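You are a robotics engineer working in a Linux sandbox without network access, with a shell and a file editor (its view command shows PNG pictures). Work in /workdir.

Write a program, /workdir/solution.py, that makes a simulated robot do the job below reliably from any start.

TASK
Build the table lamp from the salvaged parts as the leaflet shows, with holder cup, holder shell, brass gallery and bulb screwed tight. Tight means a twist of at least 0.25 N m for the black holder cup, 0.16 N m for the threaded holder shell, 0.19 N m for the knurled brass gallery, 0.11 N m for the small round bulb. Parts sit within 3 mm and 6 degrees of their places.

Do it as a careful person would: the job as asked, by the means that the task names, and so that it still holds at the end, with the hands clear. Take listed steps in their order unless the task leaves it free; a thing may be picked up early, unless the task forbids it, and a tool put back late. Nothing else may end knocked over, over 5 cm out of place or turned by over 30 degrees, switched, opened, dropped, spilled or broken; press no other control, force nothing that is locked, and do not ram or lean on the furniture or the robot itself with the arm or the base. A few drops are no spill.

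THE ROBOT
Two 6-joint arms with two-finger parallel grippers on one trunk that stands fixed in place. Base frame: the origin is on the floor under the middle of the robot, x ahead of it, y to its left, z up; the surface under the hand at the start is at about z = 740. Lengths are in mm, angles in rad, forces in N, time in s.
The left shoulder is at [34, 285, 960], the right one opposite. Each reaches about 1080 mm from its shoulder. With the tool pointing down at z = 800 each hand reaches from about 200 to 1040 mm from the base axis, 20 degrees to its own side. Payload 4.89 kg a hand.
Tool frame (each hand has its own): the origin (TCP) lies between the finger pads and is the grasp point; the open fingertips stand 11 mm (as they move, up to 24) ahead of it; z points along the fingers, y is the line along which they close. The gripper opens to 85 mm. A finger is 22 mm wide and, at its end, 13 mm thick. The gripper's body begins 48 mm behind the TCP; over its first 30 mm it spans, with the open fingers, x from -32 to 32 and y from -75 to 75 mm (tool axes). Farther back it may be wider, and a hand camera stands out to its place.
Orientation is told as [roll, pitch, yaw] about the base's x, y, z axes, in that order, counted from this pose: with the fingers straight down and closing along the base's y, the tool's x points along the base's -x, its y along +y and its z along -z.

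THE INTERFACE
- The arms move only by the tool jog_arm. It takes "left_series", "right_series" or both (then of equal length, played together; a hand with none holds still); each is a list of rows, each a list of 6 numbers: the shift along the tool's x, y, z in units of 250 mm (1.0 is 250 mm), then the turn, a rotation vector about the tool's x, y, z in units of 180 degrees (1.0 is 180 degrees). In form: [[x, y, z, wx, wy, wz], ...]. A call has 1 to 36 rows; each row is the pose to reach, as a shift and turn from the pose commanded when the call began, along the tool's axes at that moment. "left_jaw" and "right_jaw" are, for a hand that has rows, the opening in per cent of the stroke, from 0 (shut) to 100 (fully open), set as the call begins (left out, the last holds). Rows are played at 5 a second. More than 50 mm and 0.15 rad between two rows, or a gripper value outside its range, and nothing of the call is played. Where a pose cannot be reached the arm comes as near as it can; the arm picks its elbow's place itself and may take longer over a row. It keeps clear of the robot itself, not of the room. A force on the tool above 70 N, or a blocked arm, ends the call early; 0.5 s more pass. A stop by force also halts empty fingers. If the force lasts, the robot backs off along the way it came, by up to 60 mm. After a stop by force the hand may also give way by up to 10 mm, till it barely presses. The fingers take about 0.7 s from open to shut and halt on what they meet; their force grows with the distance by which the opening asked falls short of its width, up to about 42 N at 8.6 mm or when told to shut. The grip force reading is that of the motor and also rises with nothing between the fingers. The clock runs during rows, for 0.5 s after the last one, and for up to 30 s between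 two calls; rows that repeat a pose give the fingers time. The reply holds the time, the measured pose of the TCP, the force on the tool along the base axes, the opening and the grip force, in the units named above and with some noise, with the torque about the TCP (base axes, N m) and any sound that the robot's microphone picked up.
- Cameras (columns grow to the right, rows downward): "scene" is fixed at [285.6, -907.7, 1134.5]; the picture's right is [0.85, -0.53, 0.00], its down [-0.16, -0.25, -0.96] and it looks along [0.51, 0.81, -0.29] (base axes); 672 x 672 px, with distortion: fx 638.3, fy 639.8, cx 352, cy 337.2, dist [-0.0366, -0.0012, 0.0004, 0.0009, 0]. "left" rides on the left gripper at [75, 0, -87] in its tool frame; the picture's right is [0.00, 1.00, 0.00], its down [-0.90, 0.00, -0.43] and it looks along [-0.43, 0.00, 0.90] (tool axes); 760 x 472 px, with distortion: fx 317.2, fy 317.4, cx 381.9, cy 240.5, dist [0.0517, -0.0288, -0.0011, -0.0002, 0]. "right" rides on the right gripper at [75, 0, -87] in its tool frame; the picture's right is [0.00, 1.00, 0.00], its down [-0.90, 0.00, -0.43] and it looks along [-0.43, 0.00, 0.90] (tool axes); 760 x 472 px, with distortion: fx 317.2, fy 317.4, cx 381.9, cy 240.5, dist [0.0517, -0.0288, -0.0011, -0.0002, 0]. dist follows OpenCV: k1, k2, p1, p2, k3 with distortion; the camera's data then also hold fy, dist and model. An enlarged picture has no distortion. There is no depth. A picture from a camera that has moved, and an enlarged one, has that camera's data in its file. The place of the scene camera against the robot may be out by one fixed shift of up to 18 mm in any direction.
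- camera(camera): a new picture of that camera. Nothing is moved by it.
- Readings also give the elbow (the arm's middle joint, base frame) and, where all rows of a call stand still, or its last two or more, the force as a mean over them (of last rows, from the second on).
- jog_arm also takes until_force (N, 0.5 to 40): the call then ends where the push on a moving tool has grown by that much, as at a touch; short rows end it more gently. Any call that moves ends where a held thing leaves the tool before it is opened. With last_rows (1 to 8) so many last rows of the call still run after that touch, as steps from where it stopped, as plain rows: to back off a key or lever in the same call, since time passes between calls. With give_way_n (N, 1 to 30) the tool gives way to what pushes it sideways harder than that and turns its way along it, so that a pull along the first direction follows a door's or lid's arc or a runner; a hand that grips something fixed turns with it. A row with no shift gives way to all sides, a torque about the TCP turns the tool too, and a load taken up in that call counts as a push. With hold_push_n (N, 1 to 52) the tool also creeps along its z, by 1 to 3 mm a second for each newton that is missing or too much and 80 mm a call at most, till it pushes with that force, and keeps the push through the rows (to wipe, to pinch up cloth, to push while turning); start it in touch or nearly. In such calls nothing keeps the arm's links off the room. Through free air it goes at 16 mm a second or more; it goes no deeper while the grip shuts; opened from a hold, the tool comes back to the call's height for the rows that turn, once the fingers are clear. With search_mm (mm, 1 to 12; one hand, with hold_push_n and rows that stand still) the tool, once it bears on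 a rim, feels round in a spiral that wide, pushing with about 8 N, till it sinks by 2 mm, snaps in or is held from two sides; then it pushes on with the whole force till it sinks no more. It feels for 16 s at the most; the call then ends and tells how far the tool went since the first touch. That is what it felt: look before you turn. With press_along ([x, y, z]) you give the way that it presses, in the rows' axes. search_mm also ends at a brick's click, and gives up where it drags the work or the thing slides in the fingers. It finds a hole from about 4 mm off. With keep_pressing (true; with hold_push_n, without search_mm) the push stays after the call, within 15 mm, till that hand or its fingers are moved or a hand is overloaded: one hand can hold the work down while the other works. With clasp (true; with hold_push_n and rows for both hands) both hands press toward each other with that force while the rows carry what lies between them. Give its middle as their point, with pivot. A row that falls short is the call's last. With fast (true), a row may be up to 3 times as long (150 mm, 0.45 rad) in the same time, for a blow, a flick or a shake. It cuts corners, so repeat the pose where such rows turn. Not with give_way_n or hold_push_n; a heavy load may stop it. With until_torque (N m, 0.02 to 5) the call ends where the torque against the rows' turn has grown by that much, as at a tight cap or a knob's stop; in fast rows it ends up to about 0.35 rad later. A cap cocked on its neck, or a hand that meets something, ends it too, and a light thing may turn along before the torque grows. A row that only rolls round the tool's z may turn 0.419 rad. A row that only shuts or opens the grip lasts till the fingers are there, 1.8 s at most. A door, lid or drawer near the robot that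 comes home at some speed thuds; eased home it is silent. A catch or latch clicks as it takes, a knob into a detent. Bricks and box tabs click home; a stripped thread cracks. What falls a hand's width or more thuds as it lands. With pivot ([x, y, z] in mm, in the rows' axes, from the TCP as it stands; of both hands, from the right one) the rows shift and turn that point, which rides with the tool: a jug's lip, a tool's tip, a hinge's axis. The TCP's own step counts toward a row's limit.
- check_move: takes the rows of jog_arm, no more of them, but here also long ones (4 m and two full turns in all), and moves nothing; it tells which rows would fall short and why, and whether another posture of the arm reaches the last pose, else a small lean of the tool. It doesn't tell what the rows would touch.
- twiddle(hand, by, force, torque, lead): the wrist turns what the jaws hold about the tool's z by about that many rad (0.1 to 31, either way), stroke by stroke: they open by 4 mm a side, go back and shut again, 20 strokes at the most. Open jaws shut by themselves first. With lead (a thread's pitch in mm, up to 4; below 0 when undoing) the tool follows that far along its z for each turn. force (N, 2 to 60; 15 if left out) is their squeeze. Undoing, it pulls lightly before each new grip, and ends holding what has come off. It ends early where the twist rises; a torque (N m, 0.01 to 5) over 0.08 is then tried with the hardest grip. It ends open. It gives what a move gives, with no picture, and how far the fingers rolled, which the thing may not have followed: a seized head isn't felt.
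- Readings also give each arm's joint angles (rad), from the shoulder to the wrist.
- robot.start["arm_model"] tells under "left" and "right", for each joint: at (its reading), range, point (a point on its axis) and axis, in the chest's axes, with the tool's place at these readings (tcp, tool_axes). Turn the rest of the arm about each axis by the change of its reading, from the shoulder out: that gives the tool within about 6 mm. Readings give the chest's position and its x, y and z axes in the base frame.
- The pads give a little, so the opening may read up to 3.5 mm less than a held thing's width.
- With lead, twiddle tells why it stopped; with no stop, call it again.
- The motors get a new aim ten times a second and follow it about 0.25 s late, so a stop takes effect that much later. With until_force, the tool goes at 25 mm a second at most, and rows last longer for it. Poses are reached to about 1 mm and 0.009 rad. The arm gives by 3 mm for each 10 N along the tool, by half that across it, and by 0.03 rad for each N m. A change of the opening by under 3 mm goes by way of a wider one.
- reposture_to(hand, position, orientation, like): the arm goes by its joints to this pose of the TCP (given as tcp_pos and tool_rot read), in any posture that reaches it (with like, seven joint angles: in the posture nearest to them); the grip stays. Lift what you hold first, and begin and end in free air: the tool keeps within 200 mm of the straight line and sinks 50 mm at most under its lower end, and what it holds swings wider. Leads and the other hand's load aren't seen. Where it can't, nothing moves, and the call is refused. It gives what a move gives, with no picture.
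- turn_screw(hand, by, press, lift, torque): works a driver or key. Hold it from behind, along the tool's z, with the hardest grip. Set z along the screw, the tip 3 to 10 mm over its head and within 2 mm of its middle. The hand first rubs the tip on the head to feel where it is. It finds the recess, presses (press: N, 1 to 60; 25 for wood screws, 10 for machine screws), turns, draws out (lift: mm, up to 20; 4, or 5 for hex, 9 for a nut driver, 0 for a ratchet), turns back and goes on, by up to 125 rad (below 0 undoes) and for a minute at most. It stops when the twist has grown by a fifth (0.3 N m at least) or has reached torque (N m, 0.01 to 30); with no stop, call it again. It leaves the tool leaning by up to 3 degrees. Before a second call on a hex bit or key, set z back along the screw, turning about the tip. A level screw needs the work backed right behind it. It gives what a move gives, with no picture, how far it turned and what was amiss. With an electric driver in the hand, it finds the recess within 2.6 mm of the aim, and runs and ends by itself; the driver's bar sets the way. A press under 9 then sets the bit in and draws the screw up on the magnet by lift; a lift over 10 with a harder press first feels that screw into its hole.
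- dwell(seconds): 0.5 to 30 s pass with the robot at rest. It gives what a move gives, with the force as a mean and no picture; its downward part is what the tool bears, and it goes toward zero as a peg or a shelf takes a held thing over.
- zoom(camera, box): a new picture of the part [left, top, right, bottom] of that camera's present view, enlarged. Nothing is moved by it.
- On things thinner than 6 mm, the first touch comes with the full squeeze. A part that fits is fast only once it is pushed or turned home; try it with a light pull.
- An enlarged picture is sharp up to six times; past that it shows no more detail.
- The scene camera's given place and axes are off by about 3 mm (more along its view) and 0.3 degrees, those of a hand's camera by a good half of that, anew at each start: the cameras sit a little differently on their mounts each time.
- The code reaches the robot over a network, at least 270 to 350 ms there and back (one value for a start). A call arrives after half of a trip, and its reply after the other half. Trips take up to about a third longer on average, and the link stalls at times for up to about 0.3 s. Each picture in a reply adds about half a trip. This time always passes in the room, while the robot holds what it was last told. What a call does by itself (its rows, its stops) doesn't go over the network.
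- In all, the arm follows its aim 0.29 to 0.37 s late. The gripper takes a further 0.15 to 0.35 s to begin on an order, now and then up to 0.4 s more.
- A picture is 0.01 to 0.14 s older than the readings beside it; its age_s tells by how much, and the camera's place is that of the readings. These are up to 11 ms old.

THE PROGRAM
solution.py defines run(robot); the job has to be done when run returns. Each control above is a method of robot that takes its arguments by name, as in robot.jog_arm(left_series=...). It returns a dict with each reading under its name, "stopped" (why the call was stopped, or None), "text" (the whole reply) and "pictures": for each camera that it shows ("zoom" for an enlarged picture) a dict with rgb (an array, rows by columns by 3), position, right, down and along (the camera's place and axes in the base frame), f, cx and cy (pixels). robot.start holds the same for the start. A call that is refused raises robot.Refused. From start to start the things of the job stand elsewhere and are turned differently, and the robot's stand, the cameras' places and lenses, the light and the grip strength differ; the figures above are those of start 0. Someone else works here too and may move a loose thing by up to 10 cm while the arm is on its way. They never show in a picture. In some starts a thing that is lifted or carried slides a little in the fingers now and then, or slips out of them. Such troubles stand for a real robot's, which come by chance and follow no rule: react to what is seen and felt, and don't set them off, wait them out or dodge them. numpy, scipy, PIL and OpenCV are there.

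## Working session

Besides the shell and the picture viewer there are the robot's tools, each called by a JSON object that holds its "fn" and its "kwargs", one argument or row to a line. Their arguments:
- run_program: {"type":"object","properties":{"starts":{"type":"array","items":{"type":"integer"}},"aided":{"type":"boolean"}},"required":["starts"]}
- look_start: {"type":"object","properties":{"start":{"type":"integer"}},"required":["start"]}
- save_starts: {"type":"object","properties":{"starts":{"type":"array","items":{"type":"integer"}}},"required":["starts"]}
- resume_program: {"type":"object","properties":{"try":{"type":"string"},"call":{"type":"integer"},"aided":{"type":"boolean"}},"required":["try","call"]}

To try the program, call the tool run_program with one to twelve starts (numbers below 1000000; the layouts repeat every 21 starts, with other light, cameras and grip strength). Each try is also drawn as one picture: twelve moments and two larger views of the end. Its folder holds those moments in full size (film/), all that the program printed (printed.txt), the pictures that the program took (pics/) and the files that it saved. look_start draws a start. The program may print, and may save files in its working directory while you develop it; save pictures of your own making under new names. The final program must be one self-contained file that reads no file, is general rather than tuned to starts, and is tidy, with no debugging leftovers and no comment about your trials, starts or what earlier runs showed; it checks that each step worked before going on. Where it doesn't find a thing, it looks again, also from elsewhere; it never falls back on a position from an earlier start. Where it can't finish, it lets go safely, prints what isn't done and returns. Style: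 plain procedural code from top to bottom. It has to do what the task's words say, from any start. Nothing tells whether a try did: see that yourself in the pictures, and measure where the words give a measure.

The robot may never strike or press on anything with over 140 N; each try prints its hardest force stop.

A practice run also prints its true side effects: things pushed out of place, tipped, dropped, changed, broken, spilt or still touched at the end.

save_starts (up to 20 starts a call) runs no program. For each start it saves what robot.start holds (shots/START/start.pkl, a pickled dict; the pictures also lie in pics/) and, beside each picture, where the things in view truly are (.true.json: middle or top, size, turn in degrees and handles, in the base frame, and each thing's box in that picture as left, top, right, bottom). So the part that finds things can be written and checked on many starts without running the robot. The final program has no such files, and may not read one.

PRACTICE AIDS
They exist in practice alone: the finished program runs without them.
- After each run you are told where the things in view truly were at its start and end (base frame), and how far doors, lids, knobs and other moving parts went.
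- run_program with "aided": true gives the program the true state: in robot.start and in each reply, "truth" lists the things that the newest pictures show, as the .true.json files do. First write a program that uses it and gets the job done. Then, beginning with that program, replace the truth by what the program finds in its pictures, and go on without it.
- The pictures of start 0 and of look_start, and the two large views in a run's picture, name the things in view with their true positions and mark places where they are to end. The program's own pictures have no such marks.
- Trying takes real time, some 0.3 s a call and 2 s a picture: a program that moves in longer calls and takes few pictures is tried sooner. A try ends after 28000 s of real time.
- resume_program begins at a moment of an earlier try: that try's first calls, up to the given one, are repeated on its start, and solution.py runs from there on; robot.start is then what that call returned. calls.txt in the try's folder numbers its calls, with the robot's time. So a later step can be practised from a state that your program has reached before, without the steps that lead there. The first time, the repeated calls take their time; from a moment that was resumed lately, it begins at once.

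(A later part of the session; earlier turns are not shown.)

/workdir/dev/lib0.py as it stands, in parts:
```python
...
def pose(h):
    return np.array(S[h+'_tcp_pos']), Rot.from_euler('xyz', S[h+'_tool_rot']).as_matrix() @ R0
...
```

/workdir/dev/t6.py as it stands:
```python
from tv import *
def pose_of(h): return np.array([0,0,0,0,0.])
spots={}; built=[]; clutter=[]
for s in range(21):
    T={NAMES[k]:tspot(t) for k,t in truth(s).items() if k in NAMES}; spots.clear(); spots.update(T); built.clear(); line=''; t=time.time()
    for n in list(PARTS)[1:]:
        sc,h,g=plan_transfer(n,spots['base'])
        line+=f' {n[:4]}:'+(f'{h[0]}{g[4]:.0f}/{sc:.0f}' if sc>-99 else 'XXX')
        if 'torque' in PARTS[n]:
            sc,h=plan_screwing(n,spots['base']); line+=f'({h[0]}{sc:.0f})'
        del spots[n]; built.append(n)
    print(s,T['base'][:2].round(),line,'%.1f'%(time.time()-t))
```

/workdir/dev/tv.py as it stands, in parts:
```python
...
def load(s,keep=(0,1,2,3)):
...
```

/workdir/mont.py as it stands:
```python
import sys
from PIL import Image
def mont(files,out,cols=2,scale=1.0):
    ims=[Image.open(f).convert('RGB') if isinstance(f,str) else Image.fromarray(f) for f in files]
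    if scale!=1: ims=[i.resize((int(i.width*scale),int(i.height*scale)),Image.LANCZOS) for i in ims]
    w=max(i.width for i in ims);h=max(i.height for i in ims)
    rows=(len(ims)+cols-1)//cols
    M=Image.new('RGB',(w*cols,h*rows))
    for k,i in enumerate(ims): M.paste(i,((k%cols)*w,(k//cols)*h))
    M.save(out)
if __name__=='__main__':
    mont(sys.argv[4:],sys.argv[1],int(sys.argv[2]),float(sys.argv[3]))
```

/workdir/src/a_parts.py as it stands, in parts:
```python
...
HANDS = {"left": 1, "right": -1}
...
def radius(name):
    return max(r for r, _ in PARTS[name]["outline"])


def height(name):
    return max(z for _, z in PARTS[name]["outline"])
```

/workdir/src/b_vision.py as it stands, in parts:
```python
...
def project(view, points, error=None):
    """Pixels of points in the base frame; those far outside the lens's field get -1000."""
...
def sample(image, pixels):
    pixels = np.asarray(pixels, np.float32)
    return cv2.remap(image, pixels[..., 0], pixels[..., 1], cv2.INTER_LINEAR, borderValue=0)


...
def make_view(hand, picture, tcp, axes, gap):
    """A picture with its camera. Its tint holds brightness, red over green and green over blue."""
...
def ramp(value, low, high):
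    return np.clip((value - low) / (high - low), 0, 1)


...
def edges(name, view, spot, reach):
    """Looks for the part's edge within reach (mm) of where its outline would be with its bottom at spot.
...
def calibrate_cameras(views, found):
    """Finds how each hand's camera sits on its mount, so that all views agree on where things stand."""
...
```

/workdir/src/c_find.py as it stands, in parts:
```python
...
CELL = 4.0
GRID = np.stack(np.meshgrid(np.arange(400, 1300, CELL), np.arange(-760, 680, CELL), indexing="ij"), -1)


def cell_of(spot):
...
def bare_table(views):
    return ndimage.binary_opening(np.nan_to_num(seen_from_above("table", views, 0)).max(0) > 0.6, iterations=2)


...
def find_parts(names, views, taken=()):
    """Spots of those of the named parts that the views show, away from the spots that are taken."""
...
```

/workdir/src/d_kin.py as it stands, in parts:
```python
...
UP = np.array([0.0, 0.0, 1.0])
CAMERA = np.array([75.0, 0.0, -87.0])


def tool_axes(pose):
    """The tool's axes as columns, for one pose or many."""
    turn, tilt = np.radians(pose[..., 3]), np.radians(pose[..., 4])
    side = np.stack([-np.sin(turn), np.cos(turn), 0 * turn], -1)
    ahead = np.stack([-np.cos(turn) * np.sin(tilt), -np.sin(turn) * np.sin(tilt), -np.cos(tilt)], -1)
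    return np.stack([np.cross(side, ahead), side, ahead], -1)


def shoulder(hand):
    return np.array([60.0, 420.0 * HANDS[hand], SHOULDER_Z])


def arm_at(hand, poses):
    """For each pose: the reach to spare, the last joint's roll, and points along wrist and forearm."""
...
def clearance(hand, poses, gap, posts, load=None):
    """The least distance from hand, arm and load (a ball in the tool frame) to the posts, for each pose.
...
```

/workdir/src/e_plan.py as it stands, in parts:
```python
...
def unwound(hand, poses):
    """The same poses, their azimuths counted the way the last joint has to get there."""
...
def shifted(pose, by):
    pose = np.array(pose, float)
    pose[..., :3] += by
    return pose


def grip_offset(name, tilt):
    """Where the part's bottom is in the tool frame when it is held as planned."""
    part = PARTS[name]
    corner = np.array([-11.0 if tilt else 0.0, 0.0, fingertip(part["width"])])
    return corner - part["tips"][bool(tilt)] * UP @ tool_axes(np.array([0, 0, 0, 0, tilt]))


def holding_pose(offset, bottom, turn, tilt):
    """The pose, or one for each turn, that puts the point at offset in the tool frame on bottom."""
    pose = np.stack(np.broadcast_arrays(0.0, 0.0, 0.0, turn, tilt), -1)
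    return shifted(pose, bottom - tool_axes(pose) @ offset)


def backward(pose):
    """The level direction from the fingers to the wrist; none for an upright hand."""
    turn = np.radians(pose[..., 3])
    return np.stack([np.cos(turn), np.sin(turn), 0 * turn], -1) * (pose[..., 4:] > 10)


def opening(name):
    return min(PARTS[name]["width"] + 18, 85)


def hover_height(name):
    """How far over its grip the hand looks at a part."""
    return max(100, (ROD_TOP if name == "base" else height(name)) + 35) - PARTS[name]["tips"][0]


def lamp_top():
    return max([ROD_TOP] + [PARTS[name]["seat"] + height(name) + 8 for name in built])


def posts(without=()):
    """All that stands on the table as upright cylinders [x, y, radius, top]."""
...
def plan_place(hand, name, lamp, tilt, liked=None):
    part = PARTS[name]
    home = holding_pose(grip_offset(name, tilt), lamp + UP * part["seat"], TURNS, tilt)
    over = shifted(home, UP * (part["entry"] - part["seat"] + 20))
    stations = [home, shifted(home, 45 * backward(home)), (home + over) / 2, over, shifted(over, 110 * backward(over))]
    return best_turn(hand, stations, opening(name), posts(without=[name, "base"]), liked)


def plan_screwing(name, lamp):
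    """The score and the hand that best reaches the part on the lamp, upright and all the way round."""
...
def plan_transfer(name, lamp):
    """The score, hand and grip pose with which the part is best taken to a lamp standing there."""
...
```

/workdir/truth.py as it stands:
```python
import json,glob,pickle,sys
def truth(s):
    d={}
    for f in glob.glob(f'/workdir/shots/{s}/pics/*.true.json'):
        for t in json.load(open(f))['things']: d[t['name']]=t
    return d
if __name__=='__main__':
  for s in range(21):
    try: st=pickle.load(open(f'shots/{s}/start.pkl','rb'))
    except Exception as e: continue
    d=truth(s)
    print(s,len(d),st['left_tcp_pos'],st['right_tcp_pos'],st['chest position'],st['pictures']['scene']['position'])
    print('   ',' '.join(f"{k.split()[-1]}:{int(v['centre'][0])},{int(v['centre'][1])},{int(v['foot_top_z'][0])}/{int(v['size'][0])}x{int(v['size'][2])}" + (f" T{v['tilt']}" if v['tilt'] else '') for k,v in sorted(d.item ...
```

```bash
cd /workdir && cat >> src/a_parts.py <<'E'


# What the program knows as it goes along.
robot = None
reading = {}       # the newest readings
mount_error = {hand: np.zeros(6) for hand in HANDS}   # each hand camera's shift and turn on its mount
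table_tint = {}    # the table's colour in each hand camera
spots = {}         # the bottom's middle of the base and of each part that is still loose
built = []         # the parts that are on the lamp
clutter = []       # other things on the table, as posts
E
sed -i 's/^def pose_of.*/import tv; tv.pose_of=lambda h: np.zeros(5)/; s/^spots={}; built=\[\]; clutter=\[\]//' dev/t6.py; cd dev; python3 t6.py
```

```text
0 [821. -72.]  foot:l50/35 barr:r40/36 reel:r40/36 disc:r0/37 ball:r0/37 slee:r0/37 hold:r0/37(r37) inse:r0/37 shel:l35/29(r37) gall:r0/37(r37) bulb:r0/37(r34) shad:r35/29 1.4
1 [ 840. -111.]  foot:r50/35 barr:r40/35 reel:r40/35 disc:r0/37 ball:r0/36 slee:l35/29 hold:r0/37(r37) inse:r0/37 shel:r0/37(r37) gall:r0/36(r37) bulb:l35/29(r34) shad:r35/29 1.2
2 [ 838. -152.]  foot:l50/35 barr:r40/35 reel:l40/35 disc:r0/37 ball:r0/36 slee:r0/37 hold:r0/37(r37) inse:r0/37 shel:r0/33(r37) gall:r0/37(r37) bulb:r0/37(r37) shad:r0/31 1.2
3 [ 716. -187.]  foot:r50/30 barr:r40/36 reel:l40/35 disc:r0/37 ball:r0/37 slee:r0/37 hold:r0/37(r37) inse:r0/37 shel:l35/30(r37) gall:r0/37(r37) bulb:r0/37(r37) shad:r0/37 1.1
4 [731. -28.]  foot:l50/34 barr:l40/36 reel:l40/33 disc:r0/37 ball:l0/37 slee:l0/37 hold:r0/37(r37) inse:r0/36 shel:l0/37(r37) gall:r0/37(r37) bulb:l0/37(r37) shad:r0/37 1.1
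5 [854.  55.]  foot:l50/35 barr:r40/35 reel:l40/35 disc:l0/34 ball:l0/34 slee:l0/34 hold:r35/29(l32) inse:l0/30 shel:l0/30(l28) gall:r35/29(l29) bulb:l35/29(r-inf) shad:l35/29 1.2
6 [727. -25.]  foot:l50/35 barr:r40/36 reel:l40/36 disc:l0/37 ball:r35/28 slee:r35/29 hold:r0/37(r37) inse:r0/37 shel:l0/37(r37) gall:r0/37(r37) bulb:l0/37(r37) shad:r0/37 1.1
7 [854.  96.]  foot:l50/35 barr:l40/35 reel:l40/35 disc:l50/19 ball:XXX slee:l0/37 hold:r35/29(l37) inse:r35/29 shel:l0/36(l34) gall:l35/29(l36) bulb:l0/29(r-inf) shad:r35/29 1.0
8 [761. -32.]  foot:l50/36 barr:l40/34 reel:l40/35 disc:l0/37 ball:l0/37 slee:l35/29 hold:r0/36(r37) inse:l0/37 shel:l0/37(r37) gall:r0/37(r37) bulb:l35/29(r37) shad:r0/37 1.2
9 [695. 157.]  foot:r50/36 barr:r40/36 reel:l40/36 disc:r0/37 ball:l0/37 slee:l0/37 hold:l0/37(r37) inse:l0/37 shel:l0/37(l37) gall:r0/35(l37) bulb:l0/37(l37) shad:l0/37 1.4
10 [823.  45.]  foot:l50/35 barr:l40/36 reel:l40/36 disc:r35/28 ball:l0/37 slee:l0/37 hold:r35/29(l37) inse:l35/29 shel:l0/37(l37) gall:l0/37(l37) bulb:l35/29(l29) shad:r35/29 1.1
11 [795. -37.]  foot:l50/35 barr:r40/34 reel:l40/36 disc:l0/37 ball:r0/37 slee:l0/37 hold:r0/37(r37) inse:r0/37 shel:l0/33(r37) gall:r0/37(r37) bulb:l35/29(r37) shad:r35/29 1.2
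12 [ 748. -246.]  foot:l50/34 barr:r40/35 reel:l40/35 disc:r0/37 ball:r0/37 slee:l35/29 hold:r0/36(r37) inse:r0/37 shel:l35/29(r37) gall:r0/37(r37) bulb:r0/37(r37) shad:l35/29 1.1
13 [690. -70.]  foot:l50/34 barr:r40/35 reel:r40/35 disc:l0/36 ball:l0/37 slee:l0/37 hold:r0/37(r37) inse:l0/35 shel:l0/37(r37) gall:r0/37(r37) bulb:l0/37(r37) shad:r0/37 1.2
14 [757. -24.]  foot:l50/36 barr:r40/36 reel:l40/36 disc:l35/29 ball:l0/37 slee:l0/34 hold:l0/37(r37) inse:r0/37 shel:l0/37(r37) gall:r0/37(r37) bulb:l0/37(r37) shad:r0/35 1.1
15 [723. -15.]  foot:l50/34 barr:r40/34 reel:l40/36 disc:l35/24 ball:l0/36 slee:l35/29 hold:r0/34(r37) inse:r0/37 shel:l0/37(r37) gall:r0/37(r37) bulb:l0/37(r37) shad:r0/37 1.1
16 [882. -99.]  foot:l50/35 barr:r40/35 reel:r40/35 disc:r0/31 ball:r35/29 slee:l35/29 hold:r0/30(r29) inse:r35/23 shel:r35/29(r-inf) gall:r35/29(r-inf) bulb:l35/29(r-inf) shad:r35/29 1.1
17 [ 765. -180.]  foot:l50/36 barr:r40/36 reel:r40/36 disc:r35/28 ball:r0/37 slee:l35/29 hold:r0/36(r37) inse:r0/37 shel:l35/29(r37) gall:r0/37(r37) bulb:l35/29(r37) shad:r0/37 1.0
18 [ 793. -143.]  foot:l50/35 barr:r40/36 reel:l40/35 disc:r0/37 ball:l35/28 slee:r0/35 hold:r0/37(r37) inse:r0/37 shel:l35/29(r37) gall:r0/37(r37) bulb:r50/22(r37) shad:r35/29 1.1
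19 [696. -47.]  foot:r50/36 barr:r40/27 reel:l40/35 disc:r0/37 ball:l0/37 slee:l35/29 hold:r0/36(r37) inse:r0/37 shel:l0/37(r37) gall:r0/37(r37) bulb:l0/36(r37) shad:r0/37 1.1
20 [ 702. -140.]  foot:r50/36 barr:r40/36 reel:l40/36 disc:l0/37 ball:r0/34 slee:l0/37 hold:l0/37(r37) inse:r0/36 shel:l0/37(r37) gall:r0/37(r37) bulb:r0/37(r37) shad:r0/32 1.2
```

```bash
cd /workdir && cat dev/e7.py; grep -v "^ *>>" runs/010_start0/printed.txt | cut -c1-210 | sed -e 's/rot err.*F \[/F [/' | head -70
```

```text
def onto(h, name, lamp, ztop, az=0):
    R = ori(az,0)
    move(h, [lamp[0],lamp[1],CMD[h][0][2]], R)
    off = inhand(h, name); print('in hand', off)
    fine(h, np.array([lamp[0],lamp[1],ztop+4])-R@off, tol=0.8)
    move(h, CMD[h][0]+[0,0,-40], step=3, until_force=3); show(h, 'touch'); tp(name)
    press(h, 8, 4); show(h, 'search'); tp(name)
def screw(h, name, gap, torque, lamp, n=14):
    for k in range(n):
        a = room(h)[0]-0.1
        r = spin(h, a, hold_push_n=5, until_torque=torque, give_way_n=2) if k%2 else spin(h, a, hold_push_n=5, until_torque=torque)
        tp(name, 'base')
        if r['stopped']: break
        spin(h, room(h)[1]+0.1, jaw=(gap+10)/.85, wait=4)
        move(h, [lamp[0],lamp[1],CMD[h][0][2]], jaw=None); jaw(h, 0); show(h,'regrip')
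    jaw(h, gap+12)
def run(robot):
    begin(robot); look()
    h = 'right'; lamp = thing('holder cup')['centre']
    move(h, CMD[h][0]+[0,0,80]); move(h, None, ori(0,0))
    pick(h, 'insert', 30, 17, safe=1020); onto(h, 'insert', lamp, 911); zoom_at('scene', [650,90,910], 60); jaw(h, 42); tp('insert')
    park(h); h = 'left'; look()
    pick(h, 'shell', 40, 16, safe=1020); onto(h, 'shell', lamp, 920, az=150); zoom_at('scene', [650,90,910], 60)
    screw(h, 'shell', 40, 0.24, lamp); park(h);  zoom_at('scene', [650,90,910], 60)
    h = 'right'; look()
    pick(h, 'gallery', 58, 2, safe=1020); onto(h, 'gallery', lamp, 945, az=150); zoom_at('scene', [650,90,930], 60)
    screw(h, 'gallery', 58, 0.28, lamp); park(h);  zoom_at('scene', [650,90,930], 60)
    h = 'left'; look()
    pick(h, 'bulb', 45, 36, safe=1080); onto(h, 'bulb', lamp, 945, az=150); zoom_at('scene', [650,90,950], 60)
    screw(h, 'bulb', 45, 0.17, lamp); park(h);  zoom_at('scene', [650,90,950], 60)
    h = 'right'; look()
    pick(h, 'shade', 58, 55, safe=1130)
    R = ori(0,0); move(h, [lamp[0],lamp[1],CMD[h][0][2]], R); off = inhand(h, 'shade')
    fine(h, np.array([lamp[0],lamp[1],1000])-R@off, tol=0.8)
    move(h, CMD[h][0]+[0,0,-90], step=5, until_force=4); show(h, 'touch'); tp('shade')
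    press(h, 5, 3); show(h, 'search'); tp('shade'); jaw(h, 75); park(h); zoom_at('scene', [650,90,950], 70)
picked insert t 550.9 p [ 816.3 -354.3  781.2] err [0.7  0.9  0.97] F [0.7, -0.6, 1.4] T [0.04, -0.02, 0.0] gap 30.1 gf 41.8 stop None
in hand [ 1.    0.48 41.  ]
touch t 561.3 p [648.7  91.3 951.5] err [0. 0. 0.] F [-1.4, 1.4, 0.0] T [0.04, 0.01, 0.0] gap 30.1 gf 41.5 stop stopped in row 4 (right hand): the force on the tool changed by as much as was 
    insert ([648.0, 91.0, 923.0], [910.0, 937.0], 'tilt', 0, 'yaw', -23.0)
search t 565.7 p [647.4  92.  934.3] err [0. 0. 0.] F [-0.1, -0.2, -0.6] T [-0.03, 0.0, 0.01] gap 30.1 gf 41.4 stop stopped in row 5 (right hand): it sank and bears again, or is held from two
    insert ([646.0, 92.0, 906.0], [893.0, 919.0], 'tilt', 0, 'yaw', -23.0)
    insert ([646.0, 92.0, 905.0], [892.0, 918.0], 'tilt', 0, 'yaw', -23.0)
picked shell t 589.6 p [853.5 146.1 777.9] err [-0.1  -0.1  -1.23] F [-0.6, 0.0, 0.7] T [0.03, 0.01, 0.0] gap 40.9 gf 41.2 stop None
in hand [-0.81 -0.05 37.5 ]
touch t 603.8 p [646.6  92.5 946.7] err [0. 0. 0.] F [0.1, -0.4, -0.1] T [-0.04, 0.08, -0.02] gap 40.9 gf 41.1 stop stopped in row 7 (left hand): the force on the tool changed by as much as w
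    shell ([646.0, 93.0, 928.0], [909.0, 947.0], 'tilt', 0, 'yaw', 90.0)
search t 621.9 p [646.9  93.2 946.7] err [0. 0. 0.] F [-2.7, 4.8, 9.3] T [-0.2, 0.09, 0.02] gap 40.9 gf 41.6 stop None
    shell ([647.0, 93.0, 928.0], [909.0, 947.0], 'tilt', 0, 'yaw', 90.0)
spin 5.8 (15 s real) t 627.5 p [647.2  93.4 945.3] err [0. 0. 0.] F [-2.4, 3.9, 4.0] T [-0.02, 0.04, -0.01] gap 40.9 gf 41.3 stop None
    shell ([647.0, 93.0, 926.0], [907.0, 946.0], 'tilt', 0, 'yaw', 116.0)
    base ([649.0, 93.0, 816.0], [740.0, 892.0], 'tilt', 0, 'yaw', -93.0)
spin -5.8 (7 s real) t 633.7 p [647.3  92.7 942.6] err [0. 0. 0.] F [0.7, 0.6, -0.5] T [-0.03, 0.02, 0.01] gap 49.7 gf 0.1 stop None
regrip t 637.3 p [646.   93.8 943.7] err [0.  0.8 1.1] F [1.1, 2.9, -0.4] T [-0.01, -0.02, 0.0] gap 40.6 gf 41.3 stop None
spin 5.8 (21 s real) t 641.7 p [645.8  93.3 942.3] err [0. 0. 0.] F [-4.4, 1.7, 4.6] T [-0.13, 0.19, 0.02] gap 40.6 gf 41.5 stop None
    shell ([647.0, 93.0, 925.0], [906.0, 944.0], 'tilt', 0, 'yaw', 141.0)
    base ([649.0, 93.0, 816.0], [740.0, 892.0], 'tilt', 0, 'yaw', -93.0)
spin -5.8 (9 s real) t 647.9 p [646.6  93.6 939.4] err [0. 0. 0.] F [0.0, 0.2, 0.0] T [-0.02, 0.02, -0.03] gap 50.4 gf 0.0 stop None
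regrip t 651.5 p [647.3  93.  942.1] err [1.3 0.  2.7] F [0.7, 3.2, 4.1] T [0.01, 0.08, -0.01] gap 40.2 gf 41.0 stop None
spin 5.8 (24 s real) t 655.9 p [647.2  93.2 941. ] err [0. 0. 0.] F [0.4, 2.5, 6.7] T [-0.16, -0.11, 0.05] gap 40.2 gf 41.4 stop None
    shell ([647.0, 93.0, 924.0], [905.0, 943.0], 'tilt', 0, 'yaw', 167.0)
    base ([649.0, 93.0, 816.0], [740.0, 892.0], 'tilt', 0, 'yaw', -93.0)
spin -5.8 (8 s real) t 662.0 p [645.9  92.3 939.4] err [0. 0. 0.] F [-0.2, 0.1, -0.4] T [0.0, 0.03, -0.02] gap 49.7 gf 0.0 stop None
regrip t 665.0 p [646.8  93.3 941.2] err [0.8 0.3 1.8] F [3.7, -0.8, 2.8] T [-0.09, 0.08, -0.02] gap 40.0 gf 41.5 stop None
spin 5.8 (11 s real) t 667.0 p [646.5  93.3 940.9] err [0. 0. 0.] F [0.5, 0.5, 1.1] T [-0.03, -0.04, -0.26] gap 40.0 gf 42.0 stop stopped in row 5 (left hand): the torque grew by the amount a
    shell ([647.0, 93.0, 923.0], [904.0, 942.0], 'tilt', 0, 'yaw', 93.0)
    base ([649.0, 93.0, 816.0], [740.0, 892.0], 'tilt', 0, 'yaw', -93.0)
picked gallery t 690.9 p [ 903.7 -454.1  762. ] err [-3.2   0.5  -1.04] F [-0.2, 0.7, 2.4] T [0.01, 0.0, -0.02] gap 57.4 gf 41.2 stop None
in hand [-0.88 -0.43 22.  ]
touch t 704.6 p [647.1  92.9 947. ] err [0. 0. 0.] F [1.1, 0.1, -0.7] T [-0.01, -0.01, -0.01] gap 57.4 gf 41.1 stop stopped in row 10 (right hand): the force on the tool changed by as much as
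    gallery ([647.0, 93.0, 933.0], [925.0, 942.0], 'tilt', 0, 'yaw', 164.0)
search t 722.7 p [649.9  93.  947.4] err [0. 0. 0.] F [-11.0, 0.0, 10.6] T [-0.04, 0.31, -0.01] gap 57.4 gf 41.2 stop None
    gallery ([649.0, 93.0, 934.0], [925.0, 943.0], 'tilt', 1, 'yaw', 164.0)
spin 5.0 (16 s real) t 727.6 p [653.5  94.5 945.8] err [0. 0. 0.] F [1.3, 7.9, 4.7] T [0.2, 0.08, 0.03] gap 57.4 gf 41.1 stop None
    gallery ([653.0, 94.0, 932.0], [923.0, 941.0], 'tilt', 1, 'yaw', -121.0)
    base ([656.0, 95.0, 817.0], [740.0, 894.0], 'tilt', 1, 'yaw', -102.0)
spin -5.8 (11 s real) t 734.5 p [654.1  90.8 943.8] err [0. 0. 0.] F [-0.4, 1.9, 0.0] T [0.04, -0.01, -0.01] gap 68.3 gf 1.2 stop None
regrip t 738.1 p [644.9  93.3 945.1] err [-1.1  0.3  1.3] F [-0.7, 0.9, 2.9] T [0.03, -0.02, 0.01] gap 57.6 gf 41.2 stop None
spin 5.8 (13 s real) t 742.5 p [651.   95.7 946.6] err [0. 0. 0.] F [-6.6, -3.3, 5.5] T [0.01, -0.01, 0.05] gap 57.6 gf 41.7 stop None
    gallery ([657.0, 103.0, 933.0], [922.0, 944.0], 'tilt', 4, 'yaw', -39.0)
    base ([653.0, 99.0, 819.0], [738.0, 901.0], 'tilt', 3, 'yaw', -110.0)
spin -5.8 (10 s real) t 749.2 p [653.4  96.7 944.6] err [0. 0. 0.] F [0.6, -0.4, -0.6] T [0.02, 0.0, 0.01] gap 68.4 gf 0.0 stop None
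regrip t 752.8 p [644.8  95.6 946. ] err [-1.2  2.6  1.4] F [-1.1, 7.4, 2.9] T [0.09, -0.02, 0.01] gap 58.1 gf 41.6 stop None
spin 5.8 (15 s real) t 757.2 p [643.1  92.9 943.1] err [0. 0. 0.] F [-7.1, -1.0, 4.9] T [-0.01, -0.04, 0.04] gap 58.1 gf 41.7 stop None
    gallery ([644.0, 95.0, 928.0], [919.0, 937.0], 'tilt', 1, 'yaw', -1.0)
    base ([644.0, 94.0, 817.0], [740.0, 894.0], 'tilt', 1, 'yaw', -109.0)
spin -5.8 (10 s real) t 764.1 p [645.5  92.8 941.1] err [0. 0. 0.] F [0.6, 0.4, 0.0] T [0.02, -0.03, 0.0] gap 67.9 gf 0.1 stop None
regrip t 767.7 p [645.5  95.6 941.7] err [-0.5  2.6  0.6] F [-1.1, 6.7, 1.0] T [0.08, -0.07, 0.0] gap 57.8 gf 40.8 stop None
spin 5.8 (6 s real) t 769.2 p [645.5  94.4 940.7] err [0. 0. 0.] F [-0.3, 0.6, -0.1] T [-0.22, 0.0, -0.26] gap 57.8 gf 41.6 stop stopped in row 3 (right hand): the torque grew by the amount a
    gallery ([641.0, 95.0, 927.0], [919.0, 936.0], 'tilt', 0, 'yaw', -30.0)
    base ([643.0, 94.0, 816.0], [740.0, 892.0], 'tilt', 0, 'yaw', -110.0)
picked bulb t 793.9 p [710.6 -22.1 797.5] err [0.2  1.2  1.02] F [0.0, 0.4, 2.4] T [0.0, 0.02, -0.04] gap 44.4 gf 41.4 stop None
in hand [ 0.3   0.24 58.2 ]
touch t 810.4 p [646.8  94.2 997. ] err [0. 0. 0.] F [-0.9, 0.2, -0.1] T [0.05, 0.04, 0.01] gap 44.4 gf 41.0 stop stopped in row 6 (left hand): the force on the tool changed by as much as was
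    bulb ([647.0, 94.0, 975.0], [939.0, 1012.0], 'tilt', 1, 'yaw', -122.0)
search t 819.0 p [644.8  93.1 986.8] err [0. 0. 0.] F [-0.9, 0.2, 0.6] T [0.01, 0.02, -0.02] gap 44.4 gf 41.2 stop stopped in row 5 (left hand): it sank and bears again, or is held from two s
    bulb ([644.0, 94.0, 965.0], [927.0, 1003.0], 'tilt', 5, 'yaw', -122.0)
spin 5.8 (14 s real) t 824.6 p [643.8  94.8 983.2] err [0. 0. 0.] F [-5.1, 6.0, 2.8] T [0.29, 0.09, 0.06] gap 44.4 gf 41.3 stop None
    bulb ([644.0, 95.0, 962.0], [925.0, 998.0], 'tilt', 1, 'yaw', -97.0)
    base ([645.0, 95.0, 816.0], [740.0, 893.0], 'tilt', 0, 'yaw', -111.0)
spin -5.8 (9 s real) t 831.5 p [644.6  92.7 982.1] err [0. 0. 0.] F [-0.2, 0.4, 0.4] T [-0.03, -0.02, 0.0] gap 55.1 gf 0.2 stop None
regrip t 834.9 p [646.7  93.2 981.9] err [ 0.7  0.2 -0.2] F [0.9, 3.3, 0.6] T [0.0, 0.01, 0.01] gap 44.3 gf 41.6 stop None
spin 5.8 (14 s real) t 839.4 p [643.2  97.2 980. ] err [0. 0. 0.] F [6.5, -2.1, 5.2] T [0.18, 0.09, 0.03] gap 44.3 gf 41.6 stop None
    bulb ([638.0, 97.0, 959.0], [922.0, 996.0], 'tilt', 1, 'yaw', -71.0)
    base ([643.0, 95.0, 817.0], [740.0, 894.0], 'tilt', 1, 'yaw', -113.0)
spin -5.8 (9 s real) t 846.1 p [642.1  96.9 978.2] err [0. 0. 0.] F [0.5, -1.0, 0.5] T [-0.02, 0.0, -0.01] gap 55.1 gf 0.1 stop None
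```

```bash
cd /workdir && cat > dev/t7.py <<'E'
from tv import *
V,T=load(0); v0=V[0]; mount_error['left'][:]=0
G=np.stack(np.meshgrid(np.arange(540,1130,20),np.arange(-620,530,20),[755.],indexing='ij'),-1)[:,:,0]
CA=np.array([[0,1,0],[-.903,0,-.43],[-.43,0,.903]])
def cover(pose):
    R=tool_axes(pose); v=dict(v0,place=pose[:3]+R@CAMERA,axes=CA@R.T)
    u=project(v,G); ang=np.degrees(np.arctan(np.linalg.norm(G[...,:2]-v['place'][:2],axis=2)/(v['place'][2]-755)))
    return (sample(OPEN,u)>.99)*ramp(ang,52,35)
OPEN=cv2.erode(v0['open'],np.ones((41,41)),borderValue=0)
rng=np.random.default_rng(0)
C=[]
while len(C)<1500:
    p=np.array([rng.integers(28,47)*20,rng.integers(-3,22)*20,1080,rng.integers(-14,15)*10,rng.choice([0,10,20,30])],float)
    if arm_at('left',p)[0]>50 and abs(arm_at('left',p)[1])<150 and abs(unwound('left',p)[3]-p[3])<1: C.append((p,cover(p),cover(p*[1,-1,1,-1,1])))
def val(S):
    n=sum(C[i][1]+C[i][2] for i in S); a=np.radians([C[i][0][3] for i in S])
    return np.mean(np.exp(-n))+.15*abs(np.exp(1j*a).mean())**2
for K in (4,5):
  for rep in range(2):
    S=list(rng.integers(0,1500,K))
    for it in range(3):
        for k in range(K): S[k]=min(range(1500),key=lambda i: val(S[:k]+[i]+S[k+1:]))
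    n=sum(C[i][1]+C[i][2] for i in S)
    print(K,val(S),n.min(),np.percentile(n,[2,10,50]),sorted([C[i][0].tolist() for i in S],key=lambda p:p[3]))
E
cd dev && python3 t7.py
```

```text
4 0.0863960712286156 0.6412373514433432 [1.   1.81 2.96] [[880.0, 200.0, 1080.0, -140.0, 30.0], [820.0, 380.0, 1080.0, -70.0, 10.0], [740.0, 320.0, 1080.0, 0.0, 10.0], [780.0, 140.0, 1080.0, 120.0, 20.0]]
4 0.08636965683753207 0.6333353136968771 [1.   1.87 3.  ] [[820.0, 340.0, 1080.0, -100.0, 20.0], [780.0, 320.0, 1080.0, -50.0, 10.0], [760.0, 360.0, 1080.0, 120.0, 20.0], [760.0, -20.0, 1080.0, 120.0, 30.0]]
5 0.05136732956833819 0.6333353136968771 [1.51 2.   3.9 ] [[720.0, 300.0, 1080.0, -100.0, 30.0], [780.0, 320.0, 1080.0, -50.0, 10.0], [780.0, 280.0, 1080.0, 40.0, 10.0], [760.0, 360.0, 1080.0, 120.0, 20.0], [820.0, 220.0, 1080.0, 140.0, 30.0]]
5 0.04625476790964819 1.1109845650827435 [1.59 2.1  3.72] [[780.0, 240.0, 1080.0, -130.0, 30.0], [820.0, 380.0, 1080.0, -70.0, 10.0], [740.0, 320.0, 1080.0, 0.0, 10.0], [760.0, 400.0, 1080.0, 130.0, 20.0], [800.0, 120.0, 1080.0, 130.0, 30.0]]
```

```bash
cd /workdir && cat > src/f_move.py <<'E'


# ---------------------------------------------------------------- moving

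def note(reply):
    """Keeps a reply's readings and tells whether the call was stopped early."""
    reading.update((key, value) for key, value in reply.items() if key != "pictures")
    return bool(reply["stopped"])


def tool_of(hand):
    """The measured TCP and tool axes."""
    axes = Rotation.from_euler("xyz", reading[hand + "_tool_rot"]).as_matrix() * [-1, 1, -1]
    return np.array(reading[hand + "_tcp_pos"], float), axes


def pose_of(hand):
    tcp, axes = tool_of(hand)
    angles = np.degrees([np.arctan2(-axes[0, 1], axes[1, 1]), np.arctan2(axes[2, 0], -axes[2, 2])])
    return unwound(hand, np.r_[tcp, angles])


def gap_of(hand):
    return reading[hand + "_finger_gap"]


def jog(hand, rows, jaws=None, **options):
    """Plays rows on one hand, with the jaws set to that many mm. Tells whether it was stopped early."""
    if jaws is not None:
        options[hand + "_jaw"] = float(np.clip(jaws / 0.85, 0, 100))
    return note(robot.jog_arm(**{hand + "_series": np.asarray(rows, float).tolist()}, **options))


def set_jaws(hand, gap):
    jog(hand, np.zeros((1, 6)), jaws=gap)


def steps_through(poses, step=40):
    """Poses along straight lines through the given ones, each within one row of the one before."""
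    path = []
    for start, end in zip(poses, poses[1:]):
        count = int(np.ceil(max(np.linalg.norm((end - start)[:3]) / step, np.linalg.norm((end - start)[3:]) / 7, 1)))
        path += [start + (end - start) * k / count for k in range(1, count + 1)]
    return np.array(path)


def go(hand, *poses, step=40, jaws=None, **options):
    """Moves straight through the poses. Tells whether something stopped it."""
    path = steps_through([pose_of(hand), *poses], step)
    for first in range(0, len(path), 20):
        tcp, axes = tool_of(hand)
        part = path[first:first + 20]
        turns = Rotation.from_matrix(axes.T @ tool_axes(part)).as_rotvec()
        if jog(hand, np.c_[(part[:, :3] - tcp) @ axes / 250, turns / np.pi], jaws=jaws, **options):
            return True
    return False


def settle(hand, pose, within=0.5):
    """Goes to a pose nearby and corrects till the readings agree with it."""
    for _ in range(5):
        off = pose_of(hand) - pose
        if np.linalg.norm(off[:2]) < within and abs(off[2]) < 1.5 * within and abs(off[3:]).max() < 0.5:
            return
        go(hand, pose)


def raised(hand, pose, level):
    """The pose at this level or higher, drawn toward the shoulder as far as the reach demands."""
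    pose = shifted(pose, UP * max(level - pose[2], 0))
    inward = (shoulder(hand) - pose[:3]) * [1, 1, 0]
    for _ in range(30):
        if arm_at(hand, pose)[0] < 20:
            pose = shifted(pose, 10 * inward / np.linalg.norm(inward))
    return unwound(hand, pose)


def travel(hand, goal, jaws=None, load=None):
    """Moves up, over everything and down to the goal. load names the part that the hand holds."""
    other = next(name for name in HANDS if name != hand)
    if np.linalg.norm(pose_of(other)[:3] - parking(other)[:3]) > 30 and np.any(goal != parking(hand)):
        travel(other, parking(other), jaws=85)
    start, goal, ball = pose_of(hand), unwound(hand, goal), None
    level = TABLE + lamp_top() + 60
    if load:
        middle = grip_offset(load, goal[4]) + height(load) / 2 * UP @ tool_axes(goal)
        ball, level = np.r_[middle, np.hypot(radius(load), height(load) / 2)], level + PARTS[load]["tips"][0]
    routes = []
    for extra in (0, -35, 50):
        up, down = raised(hand, start, level + extra), raised(hand, goal, level + extra)
        hub = np.r_[600, (up[1] + down[1]) / 2 * 0.6 + 120 * HANDS[hand], max(up[2], down[2])]
        routes += [[up, down, goal], [up, np.r_[hub, (up[3] + down[3]) / 2, 0], down, goal],
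                   [up, *(unwound(hand, np.r_[hub, np.clip(end[3], -130, 130), 0]) for end in (up, down)), down, goal]]
    gap, obstacles = max(gap_of(hand), jaws or 0), posts(without=[load])
    rooms = [clearance(hand, steps_through([start, *route], 20), gap, obstacles, ball).min() for route in routes]
    enough = min(15, clearance(hand, np.array([start, goal]), gap, obstacles, ball).min() - 3)
    best = int(np.argmax(np.minimum(rooms, max(enough, 0))))
    if rooms[best] < min(enough, 0):
        raise RuntimeError("there is no clear way for the %s arm" % hand)
    if go(hand, *routes[best], jaws=jaws):
        if not load or gap_of(hand) > PARTS[load]["width"] - 4:
            raise RuntimeError("the %s arm was stopped on its way: %s" % (hand, reading["stopped"]))


def parking(hand):
    return np.array([480, 480 * HANDS[hand], 1100, 0, 0], float)


def look(hand, point=None, half_width=None):
    """A new view from the hand's camera: all of it, or enlarged to half_width (mm) around a point."""
    tcp, axes = tool_of(hand)
    if point is None:
        picture = robot.camera(camera=hand)["pictures"][hand]
    else:
        lens = robot.start["pictures"][hand]
        size = np.array(lens["rgb"].shape[1::-1])
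        x, y, depth = CAMERA_AXES @ ((point - tcp) @ axes - CAMERA)
        half = np.clip(lens["f"] * half_width / depth / size[1], 0.09, 0.5) * size
        middle = np.clip(lens["f"] * np.array([x, y]) / depth + [lens["cx"], lens["cy"]], half, size - half)
        picture = robot.zoom(camera=hand, box=np.r_[middle - half, middle + half].astype(int).tolist())["pictures"]["zoom"]
    return make_view(hand, picture, tcp, axes, gap_of(hand))
E
cat > src/g_task.py <<'E'


# ---------------------------------------------------------------- keeping track of things

SURVEY = np.array([(780, 240, 1080, -130, 30), (820, 380, 1080, -70, 10), (740, 320, 1080, 0, 10),
                   (800, 120, 1080, 130, 30), (760, 400, 1080, 130, 20)], float)


def map_clutter(views):
    """Turns all on the table that is neither bare table nor a part into posts."""
    bare = bare_table(views)
    labels, _ = ndimage.label(bare)
    cells = np.argwhere(labels == np.bincount(labels[bare]).argmax())
    top = cv2.fillConvexPoly(np.zeros(bare.shape, np.uint8), cv2.convexHull(cells[:, ::-1].astype(np.int32)), 1)
    top = ndimage.binary_erosion(top, iterations=4)
    other = top & ~bare
    for name, spot in spots.items():
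        other &= np.linalg.norm(GRID - spot[:2], axis=2) > radius(name) + 10
    other = ndimage.binary_opening(other, iterations=2)
    depth = np.cumsum(other, 0) - np.maximum.accumulate(np.cumsum(other, 0) * ~other, 0)
    heights = np.minimum(10 + 2 * CELL * ndimage.maximum_filter(depth, (5, 31)), 280)
    labels, count = ndimage.label(other)
    small = np.bincount(labels.ravel())[labels] * CELL ** 2 < 80 ** 2
    heights = np.where(small, 35, heights)
    clutter[:] = [(*GRID[i, j], 10, TABLE + heights[i, j]) for i, j in np.argwhere(other) if i % 4 == 0 and j % 4 == 0]
    table_room[:] = ndimage.distance_transform_edt(top & ~other) * CELL


def survey(offset=0):
    """Looks over the table with both hands and finds the base, the loose parts and all that is in the way."""
    views = []
    for hand, side in HANDS.items():
        for pose in SURVEY:
            travel(hand, shifted(pose, [offset, 0, 0]) * [1, side, 1, side, 1], jaws=85)
            views.append(look(hand))
    names = [name for name in PARTS if name not in built]
    if not table_tint:
        for hand in HANDS:
            points = np.mgrid[700:950:10, -450:450:10, TABLE:TABLE + 1].T[0]
            tints = [sample(view["tint"], project(view, points))[sample(view["open"], project(view, points)) > 0.99]
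                     for view in views if view["hand"] == hand]
            table_tint[hand] = np.median(np.concatenate(tints), 0)
        calibrate_cameras(views, find_parts(names, views))
    spots.clear()
    spots.update(find_parts(names, views))
    map_clutter(views)


def need(*names):
    """Makes sure that it is known where these things stand, looking again from elsewhere if it isn't."""
    for offset in (0, -50, 40):
        if not all(name in spots for name in names):
            survey(offset)
    if not all(name in spots for name in names):
        raise RuntimeError("can't find the " + " and the ".join(name for name in names if name not in spots))


def recheck(view, names):
    """Measures the named things anew in a view, and searches it for those that are gone.

    Tells whether all of them stood about where they were thought to be.
    """
    gone = []
    for name in names:
        if edges(name, view, spots[name], 2)["seen"].mean() > 0.4:
            spot, share = fit_outline(name, [view], spots[name], reach=6)
            if share > 0.3 and np.linalg.norm(spot - spots[name]) < 8:
                spots[name] = spot
            else:
                gone.append(name)
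                del spots[name]
    if gone:
        spots.update(find_parts(gone, [look(view["hand"])], taken=list(spots.values())))
    return not gone


# ---------------------------------------------------------------- handling

def holds(hand, name):
    return abs(gap_of(hand) - PARTS[name]["width"]) < 3


def grasp(hand, name, grip):
    """Goes to the thing, checks on the way down that it is still there, and grips it.

    Gives where its bottom is in the tool frame, or None if it has to be tried again.
    """
    turn, tilt = grip[3:]
    travel(hand, shifted(grip, UP * hover_height(name)), jaws=opening(name))
    if not recheck(look(hand), [name]):
        return None
    near = (ROD_TOP if name == "base" else height(name)) + 10 - PARTS[name]["tips"][bool(tilt)]
    stopped = go(hand, holding_pose(grip_offset(name, tilt), spots[name] + UP * near, turn, tilt), step=20)
    if not stopped and recheck(look(hand, spots[name] + UP * height(name) / 2, radius(name) + 20), [name]):
        grip = holding_pose(grip_offset(name, tilt), spots[name], turn, tilt)
        settle(hand, shifted(grip, UP * near), 1.0)
        if not go(hand, shifted(grip, UP * 2), until_force=8):
            settle(hand, grip, 0.7)
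            set_jaws(hand, 0)
            if holds(hand, name):
                tcp, axes = tool_of(hand)
                return (spots[name] - tcp) @ axes * [1, 0, 1]
            set_jaws(hand, opening(name))
    go(hand, shifted(grip, UP * hover_height(name)))
    return None


def measure_hold(hand, name, offset):
    """Where the held part's bottom is in the tool frame now; None if it isn't in the hand."""
    if not holds(hand, name):
        return None
    tcp, axes = tool_of(hand)
    bottom = tcp + axes @ offset
    view = look(hand, bottom + UP * height(name) / 2, radius(name) + height(name) / 4 + 10)
    spot, share = fit_outline(name, [view], bottom, reach=5)
    return (spot - tcp) @ axes


def push_down(hand, force, **options):
    """Bears down on what the hand holds, with rows that stand still."""
    return jog(hand, np.zeros((5, 6)), hold_push_n=force, press_along=(-UP @ tool_of(hand)[1]).tolist(), **options)


def lower_onto_lamp(hand, name, offset):
    """Lowers the held part till it rests, feeling for the hole where it bears on a rim. Tells whether it does."""
    part = PARTS[name]
    rest = TABLE + part.get("rest", part["seat"])

    def too_high():
        tcp, axes = tool_of(hand)
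        return (tcp + axes @ offset)[2] - rest

    go(hand, shifted(pose_of(hand), -UP * (too_high() + rest - TABLE - part["entry"] + 7)), step=3, until_force=4)
    for _ in range(4):
        if too_high() > 2 and (not reading["stopped"]):
            go(hand, shifted(pose_of(hand), -UP * (too_high() + 3)), step=5, until_force=6, give_way_n=2)
        if too_high() < 3 or not holds(hand, name):
            break
        push_down(hand, 8, search_mm=4)
        reading["stopped"] = None
    return too_high() < 3 and holds(hand, name)


def let_go(hand, name, clear_level):
    """Opens the jaws and draws the hand back till the fingertips are above clear_level."""
    set_jaws(hand, min(PARTS[name]["width"] + 12, 85))
    pose = pose_of(hand)
    if pose[4] > 10:
        pose = shifted(pose, -45 * tool_axes(pose)[:, 2])
        go(hand, pose, step=15)
    go(hand, shifted(pose, UP * max(clear_level + 25 - pose[2], 0)), step=25)


def put_on(hand, name, offset):
    """Carries the held part over the lamp and sets it on. Tells whether it came to rest there."""
    part, tilt = PARTS[name], round(pose_of(hand)[4] / 5) * 5
    go(hand, shifted(pose_of(hand), UP * hover_height(name)), step=20)
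    del spots[name]
    for _ in range(3):
        if not holds(hand, name):
            return False
        score, home = plan_place(hand, name, spots["base"], tilt)
        over = holding_pose(offset, spots["base"] + UP * (part["entry"] + 20), home[3], tilt)
        travel(hand, shifted(over, 110 * backward(over)), load=name)
        if recheck(look(hand, spots["base"], 90), ["base"]):
            break
    offset = measure_hold(hand, name, offset)
    if offset is None:
        return False
    go(hand, holding_pose(offset, spots["base"] + UP * (part["entry"] + 15), home[3], tilt))
    settle(hand, holding_pose(offset, spots["base"] + UP * (part["entry"] + 4), home[3], tilt), 0.4)
    rests = lower_onto_lamp(hand, name, offset)
    let_go(hand, name, TABLE + max(lamp_top(), part["seat"] + height(name) + 8))
    return rests


def roll(hand, angle, row_angle=0.41, wait=0, **options):
    """Rolls the hand about its own axis, after some still rows. Tells whether it was stopped early."""
    angles = np.linspace(0, angle, int(np.ceil(abs(angle) / row_angle)) + 1)[1:]
    rows = np.zeros((wait + len(angles), 6))
    rows[wait:, 5] = angles / np.pi
    return jog(hand, rows[:36], **options)


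def screw_tight(name):
    """Turns the part down stroke by stroke, each centred anew on the lamp, and then slowly up to its torque."""
    part = PARTS[name]
    score, hand = plan_screwing(name, spots["base"])
    offset, turned, snug = grip_offset(name, 0), 0.0, False
    start = holding_pose(offset, spots["base"] + UP * part["rest"], 0, 0)
    wound = start[3] + 160 - arm_at(hand, unwound(hand, start))[1]
    travel(hand, holding_pose(offset, spots["base"] + UP * (part["rest"] + height(name) + 12 - part["tips"][0]), wound, 0),
           jaws=min(part["width"] + 16, 85))
    for _ in range(12):
        recheck(look(hand, spots["base"], 90), ["base"])
        level = max(part["rest"] - part["pitch"] * turned / (2 * np.pi), part["seat"])
        settle(hand, holding_pose(offset, spots["base"] + UP * level, wound, 0), 0.5)
        set_jaws(hand, 0)
        before = pose_of(hand)[3]
        if snug:
            stopped = roll(hand, 3.0, 0.1, hold_push_n=8, until_torque=part["torque"])
        else:
            stopped = roll(hand, 5.55, hold_push_n=5, until_torque=0.7 * part["torque"])
        stroke = np.radians(before - pose_of(hand)[3])
        turned += stroke
        set_jaws(hand, min(part["width"] + 16, 85))
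        if snug and stopped:
            break
        snug = stopped
        roll(hand, -stroke)
    let_go(hand, name, TABLE + lamp_top())
    return snug and stopped


def free_spot(name, suits):
    """The nearest spot with room for the thing that suits."""
    room = table_room + 10
    for other, spot in spots.items():
        if other != name:
            room = np.minimum(room, np.linalg.norm(GRID - spot[:2], axis=2) - radius(other))
    places = GRID[::3, ::3][room[::3, ::3] > radius(name) + 25]
    for place in places[np.argsort(np.linalg.norm(places - spots[name][:2], axis=1))]:
        if suits(np.r_[place, TABLE]):
            return np.r_[place, TABLE]
    raise RuntimeError("there is no free place for the " + name)


def run(real_robot):
    global robot
    robot = real_robot
    note(robot.start)
    need(*PARTS)
    for name in list(PARTS)[1:]:
        for attempt in range(4):
            need("base", name)
            score, hand, grip = plan_transfer(name, spots["base"])
            offset = grasp(hand, name, grip)
            if offset is not None and put_on(hand, name, offset):
                break
        else:
            raise RuntimeError("the %s isn't on" % name)
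        built.append(name)
        if "torque" in PARTS[name] and plan_screwing(name, spots["base"])[0] > -np.inf:
            screw_tight(name)
    for hand in HANDS:
        travel(hand, parking(hand), jaws=85)
E
python3 - <<'E'
s=open('/workdir/src/d_kin.py').read()
s=s.replace("CAMERA = np.array([75.0, 0.0, -87.0])\n","CAMERA = np.array([75.0, 0.0, -87.0])\nCAMERA_AXES = np.array([[0, 1, 0], [-0.903, 0, -0.43], [-0.43, 0, 0.903]])\n")
open('/workdir/src/d_kin.py','w').write(s)
s=open('/workdir/src/c_find.py').read()
s=s.replace('indexing="ij"), -1)\n','indexing="ij"), -1)\ntable_room = np.zeros(GRID.shape[:2])   # each cell\'s distance from the table\'s edge and the clutter\n')
open('/workdir/src/c_find.py','w').write(s)
E
cat > dev/instr.py <<'E'


# ======== development instrumentation ========
import pickle as _pk, time as _time, traceback as _tb
np.set_printoptions(precision=1, suppress=True, linewidth=250)
_NAMES={'cast iron lamp base':'base','brass foot cup':'foot cup','turned oak barrel':'barrel','brown reel insulator':'reel','white porcelain disc':'disc','green glazed ball':'ball','brass neck sleeve':'sleeve','black holder cup':'holder cup','porcelain holder insert':'insert','threaded holder shell':'shell','knurled brass gallery':'gallery','small round bulb':'bulb','cream glass shade':'shade'}
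_T={}; _LOG=open('log.txt','w'); _depth=[0]; _n=[0]; _pics=[]; _ctx=[]
def _log(*a): print('%6.1f'%reading.get('time_s',0),' '*_depth[0],*a,file=_LOG,flush=True)
def _tspot(t):
    c=np.array(t['centre'][:2]+[t['foot_top_z'][0]],float)
    if 'base' in t['name']: a=np.radians(t['yaw']+90); c[:2]-=2*np.array([np.cos(a),np.sin(a)])
    return c
def _truth(r):
    for t in r.get('truth',[]):
        n=_NAMES.get(t['name'],t['name']); new=dict(t,spot=_tspot(t)); old=_T.get(n); _T[n]=new
        if old is not None and (np.linalg.norm(old['spot']-new['spot'])>1.5 or abs(old['tilt']-new['tilt'])>1 or (n=='base' and abs(old['yaw']-new['yaw'])>2)):
            rel=''
            for h in HANDS:
                if np.linalg.norm(tool_of(h)[0]-new['centre'])<70 and gap_of(h)<80: rel=' inhand %s'%((np.array(new['centre'])-tool_of(h)[0])@tool_of(h)[1])
            _log('      T',n,new['spot'],'tilt',new['tilt'],'yaw',new['yaw'],rel)
class _R:
    def __init__(s,r): s.r=r; s.start=r.start; s.Refused=r.Refused
    def __getattr__(s,k):
        f=getattr(s.r,k)
        def call(**a):
            r=f(**a); _n[0]+=1
            if k in('camera','zoom'):
                h=a['camera']; p=r['pictures']['zoom' if k=='zoom' else h]; _log('    #%d'%_n[0],k,h,'pic',len(_pics)); _truth(r)
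                if h in HANDS: _pics.append(dict({x:y for x,y in p.items() if x!='rgb'},png=cv2.imencode('.jpg',p['rgb'],[1,97,cv2.IMWRITE_JPEG_SAMPLING_FACTOR,0x111111])[1].tobytes(),hand=h,pose=tool_of(h),gap=gap_of(h),T={n:(t['spot'],t['tilt']) for n,t in _T.items()},ctx=list(_ctx),spots=dict(spots),built=list(built),time=reading['time_s']))
            elif 'time_s' in r:
                reading.update((x,y) for x,y in r.items() if x!='pictures')
                h=a.get('hand') or ('left' if 'left_series' in a else 'right')
                o=' '.join('%s=%s'%(x[:11],round(y,2)) for x,y in a.items() if isinstance(y,(int,float)))
                snd=' '.join(str(y) for x,y in r.items() if 'sound' in x or 'hear' in x or 'since' in x)
                _log('    #%d'%_n[0],h[0],len(a.get(h+'_series',[])),o,pose_of(h),'F',np.array(r[h+'_force']),'Tz',r[h+'_torque'][2],'gap',gap_of(h),(r['stopped'] or '')[-60:],snd); _truth(r)
            return r
        return call
def _short(x):
    if isinstance(x,dict): return '{..}' if 'tint' in x else '{'+', '.join('%s %s'%(k,_short(v)) for k,v in x.items())+'}'
    if isinstance(x,(list,tuple)): return '('+', '.join(_short(v) for v in x)+')'
    return '%.2f'%x if isinstance(x,float) else str(x)
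def _wrap(name):
    f=globals()[name]
    def g(*a,**k):
        _log('>',name,_short(a)[:150],_short(k) if k else ''); _depth[0]+=1; _ctx.append((name,)+tuple(x for x in a if isinstance(x,str)))
        try: r=f(*a,**k)
        finally: _depth[0]-=1; _ctx.pop()
        _log('<',name,_short(r)[:500]); return r
    globals()[name]=g
for _f in 'survey grasp put_on measure_hold lower_onto_lamp screw_tight recheck plan_transfer travel let_go find_parts set_down move_thing make_way check_seat bring_lamp_near stand_up'.split():
    if _f in globals(): _wrap(_f)
_fit=fit_outline
def fit_outline(name,views,spot,*a,**k):
    r=_fit(name,views,spot,*a,**k)
    if not (_ctx and _ctx[-1][0]=='find_parts'): _log('    fit',name,r[0],'moved',r[0]-spot,'share %.2f'%r[1],'ERR %s'%(r[0]-_T[name]['spot']) if name in _T else '')
    return r
_run=run
def run(r):
    t=_time.time()
    try:
        note(r.start); _truth(r.start); _run(_R(r))
    except BaseException as e:
        _log(_tb.format_exc()); print('EXC',repr(e)[:200])
    _pk.dump(dict(pics=_pics,mount=mount_error,tint=table_tint,clutter=clutter),open('dbg.pkl','wb'))
    print('built',len(built),'sim %.0f real %.0f'%(reading['time_s'],_time.time()-t))
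E
cat > build.sh <<'E'
#!/bin/sh
# usage: build.sh [extra files...]  (no argument: the plain program)
cd /workdir; cat src/[a-z]_*.py "$@" > solution.py; python3 -m pyflakes solution.py 2>/dev/null; python3 -c "import ast;ast.parse(open('solution.py').read())"; wc -l solution.py
E
chmod +x build.sh; python3 -c "import pyflakes" ; ls runs/011_start0 runs/011_start0/pics | head -20
```

```text
runs/011_start0:
calls.txt
film
film.png
pics
printed.txt
solution.py
survey.pkl

runs/011_start0/pics:
000_left.json
000_left.png
000_right.json
000_right.png
000_scene.json
000_scene.png
006_left.json
006_left.png
009_left.json
009_left.pngTraceback (most recent call last):
  File "<string>", line 1, in <module>
    import pyflakes
ModuleNotFoundError: No module named 'pyflakes'
```

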